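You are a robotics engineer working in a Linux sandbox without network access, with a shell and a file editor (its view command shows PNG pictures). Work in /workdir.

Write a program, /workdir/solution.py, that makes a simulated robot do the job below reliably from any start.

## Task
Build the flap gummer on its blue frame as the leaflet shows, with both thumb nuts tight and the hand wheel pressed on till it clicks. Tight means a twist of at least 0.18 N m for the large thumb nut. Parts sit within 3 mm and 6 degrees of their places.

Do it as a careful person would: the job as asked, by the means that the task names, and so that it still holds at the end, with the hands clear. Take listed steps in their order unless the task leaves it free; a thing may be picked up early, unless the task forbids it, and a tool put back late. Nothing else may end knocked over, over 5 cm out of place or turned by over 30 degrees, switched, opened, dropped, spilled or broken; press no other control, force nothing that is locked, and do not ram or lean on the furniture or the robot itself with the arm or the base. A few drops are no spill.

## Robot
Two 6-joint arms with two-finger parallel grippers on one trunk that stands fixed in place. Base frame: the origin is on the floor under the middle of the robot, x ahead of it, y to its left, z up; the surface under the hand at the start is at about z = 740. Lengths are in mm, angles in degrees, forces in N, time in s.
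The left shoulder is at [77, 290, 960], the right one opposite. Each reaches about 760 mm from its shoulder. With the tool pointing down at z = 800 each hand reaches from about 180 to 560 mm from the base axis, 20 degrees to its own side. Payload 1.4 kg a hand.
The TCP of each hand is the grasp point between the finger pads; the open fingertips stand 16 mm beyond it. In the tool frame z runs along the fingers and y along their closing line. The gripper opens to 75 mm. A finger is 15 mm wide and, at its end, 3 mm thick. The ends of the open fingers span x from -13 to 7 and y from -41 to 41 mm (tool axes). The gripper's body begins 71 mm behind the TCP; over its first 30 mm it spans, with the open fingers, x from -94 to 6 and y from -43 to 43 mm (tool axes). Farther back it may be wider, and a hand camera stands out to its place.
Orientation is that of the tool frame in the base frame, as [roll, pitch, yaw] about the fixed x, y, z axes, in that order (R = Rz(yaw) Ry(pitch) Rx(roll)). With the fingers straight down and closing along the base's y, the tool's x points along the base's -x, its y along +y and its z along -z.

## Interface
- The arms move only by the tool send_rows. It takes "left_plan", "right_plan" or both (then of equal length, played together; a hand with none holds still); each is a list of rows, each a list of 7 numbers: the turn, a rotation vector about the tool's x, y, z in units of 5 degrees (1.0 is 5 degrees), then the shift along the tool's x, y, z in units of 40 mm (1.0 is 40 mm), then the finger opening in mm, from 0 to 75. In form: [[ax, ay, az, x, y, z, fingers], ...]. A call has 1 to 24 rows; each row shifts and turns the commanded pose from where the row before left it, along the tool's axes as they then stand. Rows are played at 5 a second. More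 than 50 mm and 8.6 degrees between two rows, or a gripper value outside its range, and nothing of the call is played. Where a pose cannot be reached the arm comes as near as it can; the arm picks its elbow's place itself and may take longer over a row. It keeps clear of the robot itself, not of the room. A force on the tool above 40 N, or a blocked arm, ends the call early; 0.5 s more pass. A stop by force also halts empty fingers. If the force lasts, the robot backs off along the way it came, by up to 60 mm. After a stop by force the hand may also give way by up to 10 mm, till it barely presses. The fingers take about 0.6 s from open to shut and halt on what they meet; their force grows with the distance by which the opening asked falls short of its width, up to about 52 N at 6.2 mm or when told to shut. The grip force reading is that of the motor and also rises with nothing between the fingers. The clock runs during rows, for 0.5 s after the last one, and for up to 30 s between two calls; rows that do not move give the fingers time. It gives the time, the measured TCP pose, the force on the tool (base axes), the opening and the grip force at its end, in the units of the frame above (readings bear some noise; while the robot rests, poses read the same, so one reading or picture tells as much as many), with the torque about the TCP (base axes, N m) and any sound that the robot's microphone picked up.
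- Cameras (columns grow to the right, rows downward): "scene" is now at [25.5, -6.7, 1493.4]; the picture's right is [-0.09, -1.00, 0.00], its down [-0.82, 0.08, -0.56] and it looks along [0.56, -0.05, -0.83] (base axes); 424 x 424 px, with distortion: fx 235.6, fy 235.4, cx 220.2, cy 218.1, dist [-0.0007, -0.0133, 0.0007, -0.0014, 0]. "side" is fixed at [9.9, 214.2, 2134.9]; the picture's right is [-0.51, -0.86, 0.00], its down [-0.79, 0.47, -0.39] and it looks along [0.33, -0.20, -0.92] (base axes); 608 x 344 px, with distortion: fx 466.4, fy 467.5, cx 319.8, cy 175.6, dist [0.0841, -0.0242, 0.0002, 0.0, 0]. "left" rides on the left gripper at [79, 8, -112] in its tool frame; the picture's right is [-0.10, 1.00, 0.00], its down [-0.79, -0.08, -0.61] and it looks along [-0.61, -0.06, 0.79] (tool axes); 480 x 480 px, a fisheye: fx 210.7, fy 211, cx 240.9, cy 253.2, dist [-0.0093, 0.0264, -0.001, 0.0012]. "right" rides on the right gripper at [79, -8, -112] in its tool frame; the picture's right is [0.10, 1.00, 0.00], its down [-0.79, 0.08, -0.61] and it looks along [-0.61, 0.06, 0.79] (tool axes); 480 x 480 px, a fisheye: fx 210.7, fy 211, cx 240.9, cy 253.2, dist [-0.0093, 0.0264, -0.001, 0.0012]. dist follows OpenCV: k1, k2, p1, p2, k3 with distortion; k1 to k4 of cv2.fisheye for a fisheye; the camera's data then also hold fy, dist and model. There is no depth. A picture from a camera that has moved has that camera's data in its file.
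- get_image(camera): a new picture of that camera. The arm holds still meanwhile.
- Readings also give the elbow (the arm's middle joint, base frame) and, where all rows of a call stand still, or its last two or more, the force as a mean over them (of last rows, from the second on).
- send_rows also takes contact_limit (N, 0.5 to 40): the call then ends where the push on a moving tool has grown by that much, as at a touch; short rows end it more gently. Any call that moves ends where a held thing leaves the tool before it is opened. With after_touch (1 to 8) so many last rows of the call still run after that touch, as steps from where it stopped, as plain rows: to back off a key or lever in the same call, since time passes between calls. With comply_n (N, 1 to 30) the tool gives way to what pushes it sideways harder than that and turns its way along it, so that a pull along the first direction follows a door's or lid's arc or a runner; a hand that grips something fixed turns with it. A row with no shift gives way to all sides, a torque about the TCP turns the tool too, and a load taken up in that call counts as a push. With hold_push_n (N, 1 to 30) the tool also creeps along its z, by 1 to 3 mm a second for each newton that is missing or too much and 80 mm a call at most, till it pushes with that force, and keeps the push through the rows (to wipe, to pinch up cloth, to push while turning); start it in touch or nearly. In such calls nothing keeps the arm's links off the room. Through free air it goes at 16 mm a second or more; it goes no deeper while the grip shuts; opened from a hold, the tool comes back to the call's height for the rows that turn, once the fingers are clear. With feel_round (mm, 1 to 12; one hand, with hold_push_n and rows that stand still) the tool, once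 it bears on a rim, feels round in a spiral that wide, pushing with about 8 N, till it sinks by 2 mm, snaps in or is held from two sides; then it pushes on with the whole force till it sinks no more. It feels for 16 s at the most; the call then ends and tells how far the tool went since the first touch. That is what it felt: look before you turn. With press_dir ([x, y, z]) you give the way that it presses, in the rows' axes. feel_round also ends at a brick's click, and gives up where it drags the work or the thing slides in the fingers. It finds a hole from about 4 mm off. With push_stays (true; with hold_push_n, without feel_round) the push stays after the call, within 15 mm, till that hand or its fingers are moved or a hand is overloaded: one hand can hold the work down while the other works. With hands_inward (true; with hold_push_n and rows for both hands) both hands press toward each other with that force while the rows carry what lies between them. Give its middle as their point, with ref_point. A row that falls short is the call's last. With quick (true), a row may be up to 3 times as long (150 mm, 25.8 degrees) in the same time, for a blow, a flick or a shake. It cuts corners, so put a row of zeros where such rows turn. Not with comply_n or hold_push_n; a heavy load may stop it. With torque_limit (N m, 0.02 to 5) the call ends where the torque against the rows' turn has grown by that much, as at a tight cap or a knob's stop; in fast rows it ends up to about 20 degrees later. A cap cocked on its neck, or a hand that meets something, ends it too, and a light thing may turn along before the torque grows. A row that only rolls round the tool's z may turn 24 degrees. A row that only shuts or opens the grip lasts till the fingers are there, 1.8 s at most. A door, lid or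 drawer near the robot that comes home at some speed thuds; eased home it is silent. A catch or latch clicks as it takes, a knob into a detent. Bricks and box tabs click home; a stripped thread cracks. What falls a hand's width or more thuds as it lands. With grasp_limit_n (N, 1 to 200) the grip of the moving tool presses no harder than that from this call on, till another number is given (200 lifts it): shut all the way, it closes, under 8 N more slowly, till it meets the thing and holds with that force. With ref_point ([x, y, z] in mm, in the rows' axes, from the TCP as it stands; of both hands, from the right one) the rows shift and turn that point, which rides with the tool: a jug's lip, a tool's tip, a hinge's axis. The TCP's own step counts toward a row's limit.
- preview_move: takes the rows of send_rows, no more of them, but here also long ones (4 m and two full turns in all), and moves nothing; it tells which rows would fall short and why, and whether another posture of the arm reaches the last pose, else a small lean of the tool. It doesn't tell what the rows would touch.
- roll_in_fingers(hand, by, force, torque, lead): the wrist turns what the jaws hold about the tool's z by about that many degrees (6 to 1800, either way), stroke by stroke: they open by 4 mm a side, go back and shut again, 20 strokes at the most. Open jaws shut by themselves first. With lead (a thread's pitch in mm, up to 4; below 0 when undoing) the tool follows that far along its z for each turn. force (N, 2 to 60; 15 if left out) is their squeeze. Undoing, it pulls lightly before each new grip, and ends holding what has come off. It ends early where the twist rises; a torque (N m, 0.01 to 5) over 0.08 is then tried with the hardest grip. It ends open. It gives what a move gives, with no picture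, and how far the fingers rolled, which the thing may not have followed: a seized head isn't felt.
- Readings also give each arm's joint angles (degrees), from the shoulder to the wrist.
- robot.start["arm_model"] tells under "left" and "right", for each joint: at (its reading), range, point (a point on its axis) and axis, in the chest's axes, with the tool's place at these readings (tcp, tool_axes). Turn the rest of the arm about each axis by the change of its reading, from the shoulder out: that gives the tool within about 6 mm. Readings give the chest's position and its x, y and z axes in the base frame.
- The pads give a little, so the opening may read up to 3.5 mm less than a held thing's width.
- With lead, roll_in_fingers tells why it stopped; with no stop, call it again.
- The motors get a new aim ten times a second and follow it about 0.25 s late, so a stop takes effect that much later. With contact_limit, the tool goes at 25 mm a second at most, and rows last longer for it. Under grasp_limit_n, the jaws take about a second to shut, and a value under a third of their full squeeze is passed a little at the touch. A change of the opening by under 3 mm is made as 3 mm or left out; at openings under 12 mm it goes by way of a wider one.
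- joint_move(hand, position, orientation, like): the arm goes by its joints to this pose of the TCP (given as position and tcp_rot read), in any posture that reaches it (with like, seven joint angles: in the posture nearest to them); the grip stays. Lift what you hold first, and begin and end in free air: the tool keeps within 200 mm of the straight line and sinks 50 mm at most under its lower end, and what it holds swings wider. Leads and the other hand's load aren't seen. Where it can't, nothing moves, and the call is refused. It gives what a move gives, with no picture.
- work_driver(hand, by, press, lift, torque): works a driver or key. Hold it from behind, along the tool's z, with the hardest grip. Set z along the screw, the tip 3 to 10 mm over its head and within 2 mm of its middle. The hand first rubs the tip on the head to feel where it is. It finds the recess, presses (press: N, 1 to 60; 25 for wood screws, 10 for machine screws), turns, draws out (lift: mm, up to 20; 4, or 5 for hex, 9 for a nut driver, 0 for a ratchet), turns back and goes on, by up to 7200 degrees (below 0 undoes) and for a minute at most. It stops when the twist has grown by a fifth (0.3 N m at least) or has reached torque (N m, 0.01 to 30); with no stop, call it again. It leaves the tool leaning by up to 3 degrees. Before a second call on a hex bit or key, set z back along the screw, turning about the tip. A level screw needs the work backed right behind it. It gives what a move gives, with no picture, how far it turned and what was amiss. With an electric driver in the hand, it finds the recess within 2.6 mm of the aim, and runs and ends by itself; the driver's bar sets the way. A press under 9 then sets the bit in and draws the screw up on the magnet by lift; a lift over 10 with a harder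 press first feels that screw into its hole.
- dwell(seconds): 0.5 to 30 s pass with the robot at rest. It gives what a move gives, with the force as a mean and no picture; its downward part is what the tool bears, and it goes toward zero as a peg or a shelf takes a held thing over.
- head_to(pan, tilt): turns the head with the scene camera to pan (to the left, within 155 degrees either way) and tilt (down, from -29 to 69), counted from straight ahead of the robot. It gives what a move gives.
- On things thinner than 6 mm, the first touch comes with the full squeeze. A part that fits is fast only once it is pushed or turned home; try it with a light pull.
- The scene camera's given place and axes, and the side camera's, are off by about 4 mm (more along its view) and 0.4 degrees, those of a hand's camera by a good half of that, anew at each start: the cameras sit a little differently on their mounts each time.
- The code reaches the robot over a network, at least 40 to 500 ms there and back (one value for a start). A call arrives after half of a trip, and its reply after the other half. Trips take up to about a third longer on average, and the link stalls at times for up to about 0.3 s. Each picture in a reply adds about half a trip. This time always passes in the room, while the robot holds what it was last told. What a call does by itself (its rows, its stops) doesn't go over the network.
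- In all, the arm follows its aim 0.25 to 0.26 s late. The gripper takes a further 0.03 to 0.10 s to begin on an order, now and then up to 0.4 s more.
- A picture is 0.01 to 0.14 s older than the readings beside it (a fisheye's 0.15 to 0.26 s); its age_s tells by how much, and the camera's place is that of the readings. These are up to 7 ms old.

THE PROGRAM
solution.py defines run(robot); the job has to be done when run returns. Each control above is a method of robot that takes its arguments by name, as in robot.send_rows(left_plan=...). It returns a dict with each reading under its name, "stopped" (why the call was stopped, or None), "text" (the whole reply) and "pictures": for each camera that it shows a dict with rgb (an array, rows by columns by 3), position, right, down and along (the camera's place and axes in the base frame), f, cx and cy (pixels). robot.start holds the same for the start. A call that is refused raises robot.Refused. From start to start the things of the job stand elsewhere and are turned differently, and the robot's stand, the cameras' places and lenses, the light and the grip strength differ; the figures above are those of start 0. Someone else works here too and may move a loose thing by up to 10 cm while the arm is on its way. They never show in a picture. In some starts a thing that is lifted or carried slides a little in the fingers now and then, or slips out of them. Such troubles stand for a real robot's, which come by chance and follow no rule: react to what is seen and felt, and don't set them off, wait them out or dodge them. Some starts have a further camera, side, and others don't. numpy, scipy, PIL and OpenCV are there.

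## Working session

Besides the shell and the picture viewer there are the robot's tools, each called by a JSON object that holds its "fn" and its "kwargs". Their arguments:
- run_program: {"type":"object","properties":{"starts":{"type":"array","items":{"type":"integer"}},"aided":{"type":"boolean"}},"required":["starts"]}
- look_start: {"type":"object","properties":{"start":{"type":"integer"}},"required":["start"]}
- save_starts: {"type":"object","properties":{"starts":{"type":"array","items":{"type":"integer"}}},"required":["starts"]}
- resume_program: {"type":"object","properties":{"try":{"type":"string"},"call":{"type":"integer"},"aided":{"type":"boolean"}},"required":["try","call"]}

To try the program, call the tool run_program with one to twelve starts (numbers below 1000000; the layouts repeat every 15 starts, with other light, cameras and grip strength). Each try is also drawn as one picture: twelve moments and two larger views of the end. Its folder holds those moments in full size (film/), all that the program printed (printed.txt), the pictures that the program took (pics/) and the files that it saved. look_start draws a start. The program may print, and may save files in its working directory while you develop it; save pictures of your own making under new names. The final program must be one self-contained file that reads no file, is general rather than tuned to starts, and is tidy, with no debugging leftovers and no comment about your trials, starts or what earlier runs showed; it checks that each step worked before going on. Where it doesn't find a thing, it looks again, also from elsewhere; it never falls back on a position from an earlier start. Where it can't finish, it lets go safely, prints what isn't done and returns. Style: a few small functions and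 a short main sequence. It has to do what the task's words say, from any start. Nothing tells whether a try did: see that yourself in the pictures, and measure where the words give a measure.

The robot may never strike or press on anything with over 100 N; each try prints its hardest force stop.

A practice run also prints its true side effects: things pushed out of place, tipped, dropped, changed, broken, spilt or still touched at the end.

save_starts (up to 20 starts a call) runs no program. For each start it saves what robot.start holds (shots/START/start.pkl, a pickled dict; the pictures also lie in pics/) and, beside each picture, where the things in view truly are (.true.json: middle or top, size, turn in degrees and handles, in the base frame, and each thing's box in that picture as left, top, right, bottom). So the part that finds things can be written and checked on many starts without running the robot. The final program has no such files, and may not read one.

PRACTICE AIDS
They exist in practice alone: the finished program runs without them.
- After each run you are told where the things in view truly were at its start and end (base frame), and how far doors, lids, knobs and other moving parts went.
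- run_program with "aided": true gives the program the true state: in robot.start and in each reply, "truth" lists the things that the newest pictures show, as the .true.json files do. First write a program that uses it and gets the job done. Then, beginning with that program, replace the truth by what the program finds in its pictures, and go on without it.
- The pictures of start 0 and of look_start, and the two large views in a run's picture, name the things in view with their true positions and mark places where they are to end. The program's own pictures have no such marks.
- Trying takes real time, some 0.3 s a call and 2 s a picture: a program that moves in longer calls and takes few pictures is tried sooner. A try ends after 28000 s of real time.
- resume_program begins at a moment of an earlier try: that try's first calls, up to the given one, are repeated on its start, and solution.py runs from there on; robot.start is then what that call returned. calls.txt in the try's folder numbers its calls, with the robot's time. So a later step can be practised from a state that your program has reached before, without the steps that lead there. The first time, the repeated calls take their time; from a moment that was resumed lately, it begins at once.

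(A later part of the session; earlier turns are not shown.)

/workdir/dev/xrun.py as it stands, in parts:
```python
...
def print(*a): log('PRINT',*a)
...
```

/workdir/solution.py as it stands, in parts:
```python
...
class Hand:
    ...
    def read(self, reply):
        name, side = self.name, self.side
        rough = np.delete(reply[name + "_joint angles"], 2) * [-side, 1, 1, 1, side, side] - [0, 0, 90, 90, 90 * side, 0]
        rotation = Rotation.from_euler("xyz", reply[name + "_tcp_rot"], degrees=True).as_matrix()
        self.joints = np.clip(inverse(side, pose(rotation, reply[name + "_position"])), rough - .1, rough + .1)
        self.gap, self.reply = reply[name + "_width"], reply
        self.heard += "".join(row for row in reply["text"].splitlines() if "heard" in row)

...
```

```bash
cd /workdir && cmp solution.py dev/solution_029.py && echo same && wc -l solution.py && python3 -c "import ast;ast.parse(open('solution.py').read());print('parses')"; grep -n -i -E "open\(|pickle|truth|\.load\(|imwrite|TODO|debug" solution.py | head -20
```

```text
same
2248 solution.py
parses
```

```bash
cd /workdir && grep -n -i -E "\btrial|\bstart [0-9]|earlier run|run 0|practice|aided" solution.py | head; sed -n 1,40p solution.py; tail -60 solution.py
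```

```text
"""Builds the flap gummer with two soft arms, guided by the hand cameras. Lengths in mm, angles in degrees."""
import collections
import contextlib
import functools
import itertools

import cv2
import numpy as np
from scipy.optimize import least_squares
from scipy.spatial import ConvexHull
from scipy.spatial.transform import Rotation

BENCH = 740.0
FIRM = 200
DOWN = np.diag([-1.0, 1, -1])
UP = np.array([0.0, 0, 1])


class Trouble(Exception):
    """A step did not work out, but may be tried again."""


class Unfinished(Exception):
    """The job cannot be finished."""


# ---------------------------------------------------------------- geometry

def turn(vector):
    return Rotation.from_rotvec(np.array(vector, float), degrees=True).as_matrix()


def rotvec(rotation):
    return Rotation.from_matrix(rotation[..., :3, :3]).as_rotvec(degrees=True)


def about(axis, angle):
    return turn(np.multiply.outer(angle, np.eye(3)["xyz".index(axis)]))


        recover(work, part, trouble, leg)
        return False


def set_aside(work, part, site):
    """Moves a part to a free place from which it is easily mounted once the frame stands at this site."""
    for _ in range(3):
        legs = plan(work, part, seat_station(work, part.kind, site @ dict(STEPS)[part.kind], []), False)[1]
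        if not legs or take_along(work, part, legs) or part not in work.things:
            return


def advance(work, kind, seat, attempt):
    """Brings the handiest part of a kind one move nearer to its seat; tells whether it is mounted."""
    plans = [(*plan(work, part, seat_station(work, kind, work.frame.pose @ seat, work.besides(part))), part)
             for part in work.ready(kind)]
    if not plans:
        return take_stock(work, kind)
    _, legs, part = min(plans, key=lambda item: (not item[2].floor, item[0]))
    fussy = reach_of(work, part) > 600 and kind in ("cap", "nut", "trough", "table") and attempt < 3
    if "roller" not in kind and route(*[start_station(work, part)] * 2)[0] > (30 if fussy else 70):
        try:
            return draw_nearer(work, part)
        except Trouble as trouble:
            return recover(work, part, trouble)
    if not legs:
        clear_way(work, [work.frame.pose])
        return take_stock(work, kind)
    return take_along(work, part, legs) and len(legs) == 1


def deliver(work, kind, seat):
    for attempt in range(TRIES):
        with contextlib.suppress(Trouble, ValueError):
            if advance(work, kind, seat, attempt):
                return
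    raise Unfinished(f"the {kind} could not be fitted")


def withdraw(work, hand):
    """Opens a hand and takes it out of the way."""
    with contextlib.suppress(Trouble):
        if hand.opening == 0:
            release(hand)
        hand.opening = 75
        park(work, hand)


def run(robot):
    work, steps = Work(robot), list(STEPS)
    try:
        take_stock(work, "brass roller")
        bring_frame(work)
        while steps:
            deliver(work, *steps[0])
            del steps[0]
    except (Trouble, Unfinished, ValueError, robot.Refused) as reason:
        print(f"Stopping, since {reason}. Not fitted: {', '.join(kind for kind, _ in steps)}.")
    for hand in sorted(work.hands, key=lambda hand: hand.pose[2, 3]):
        withdraw(work, hand)
```

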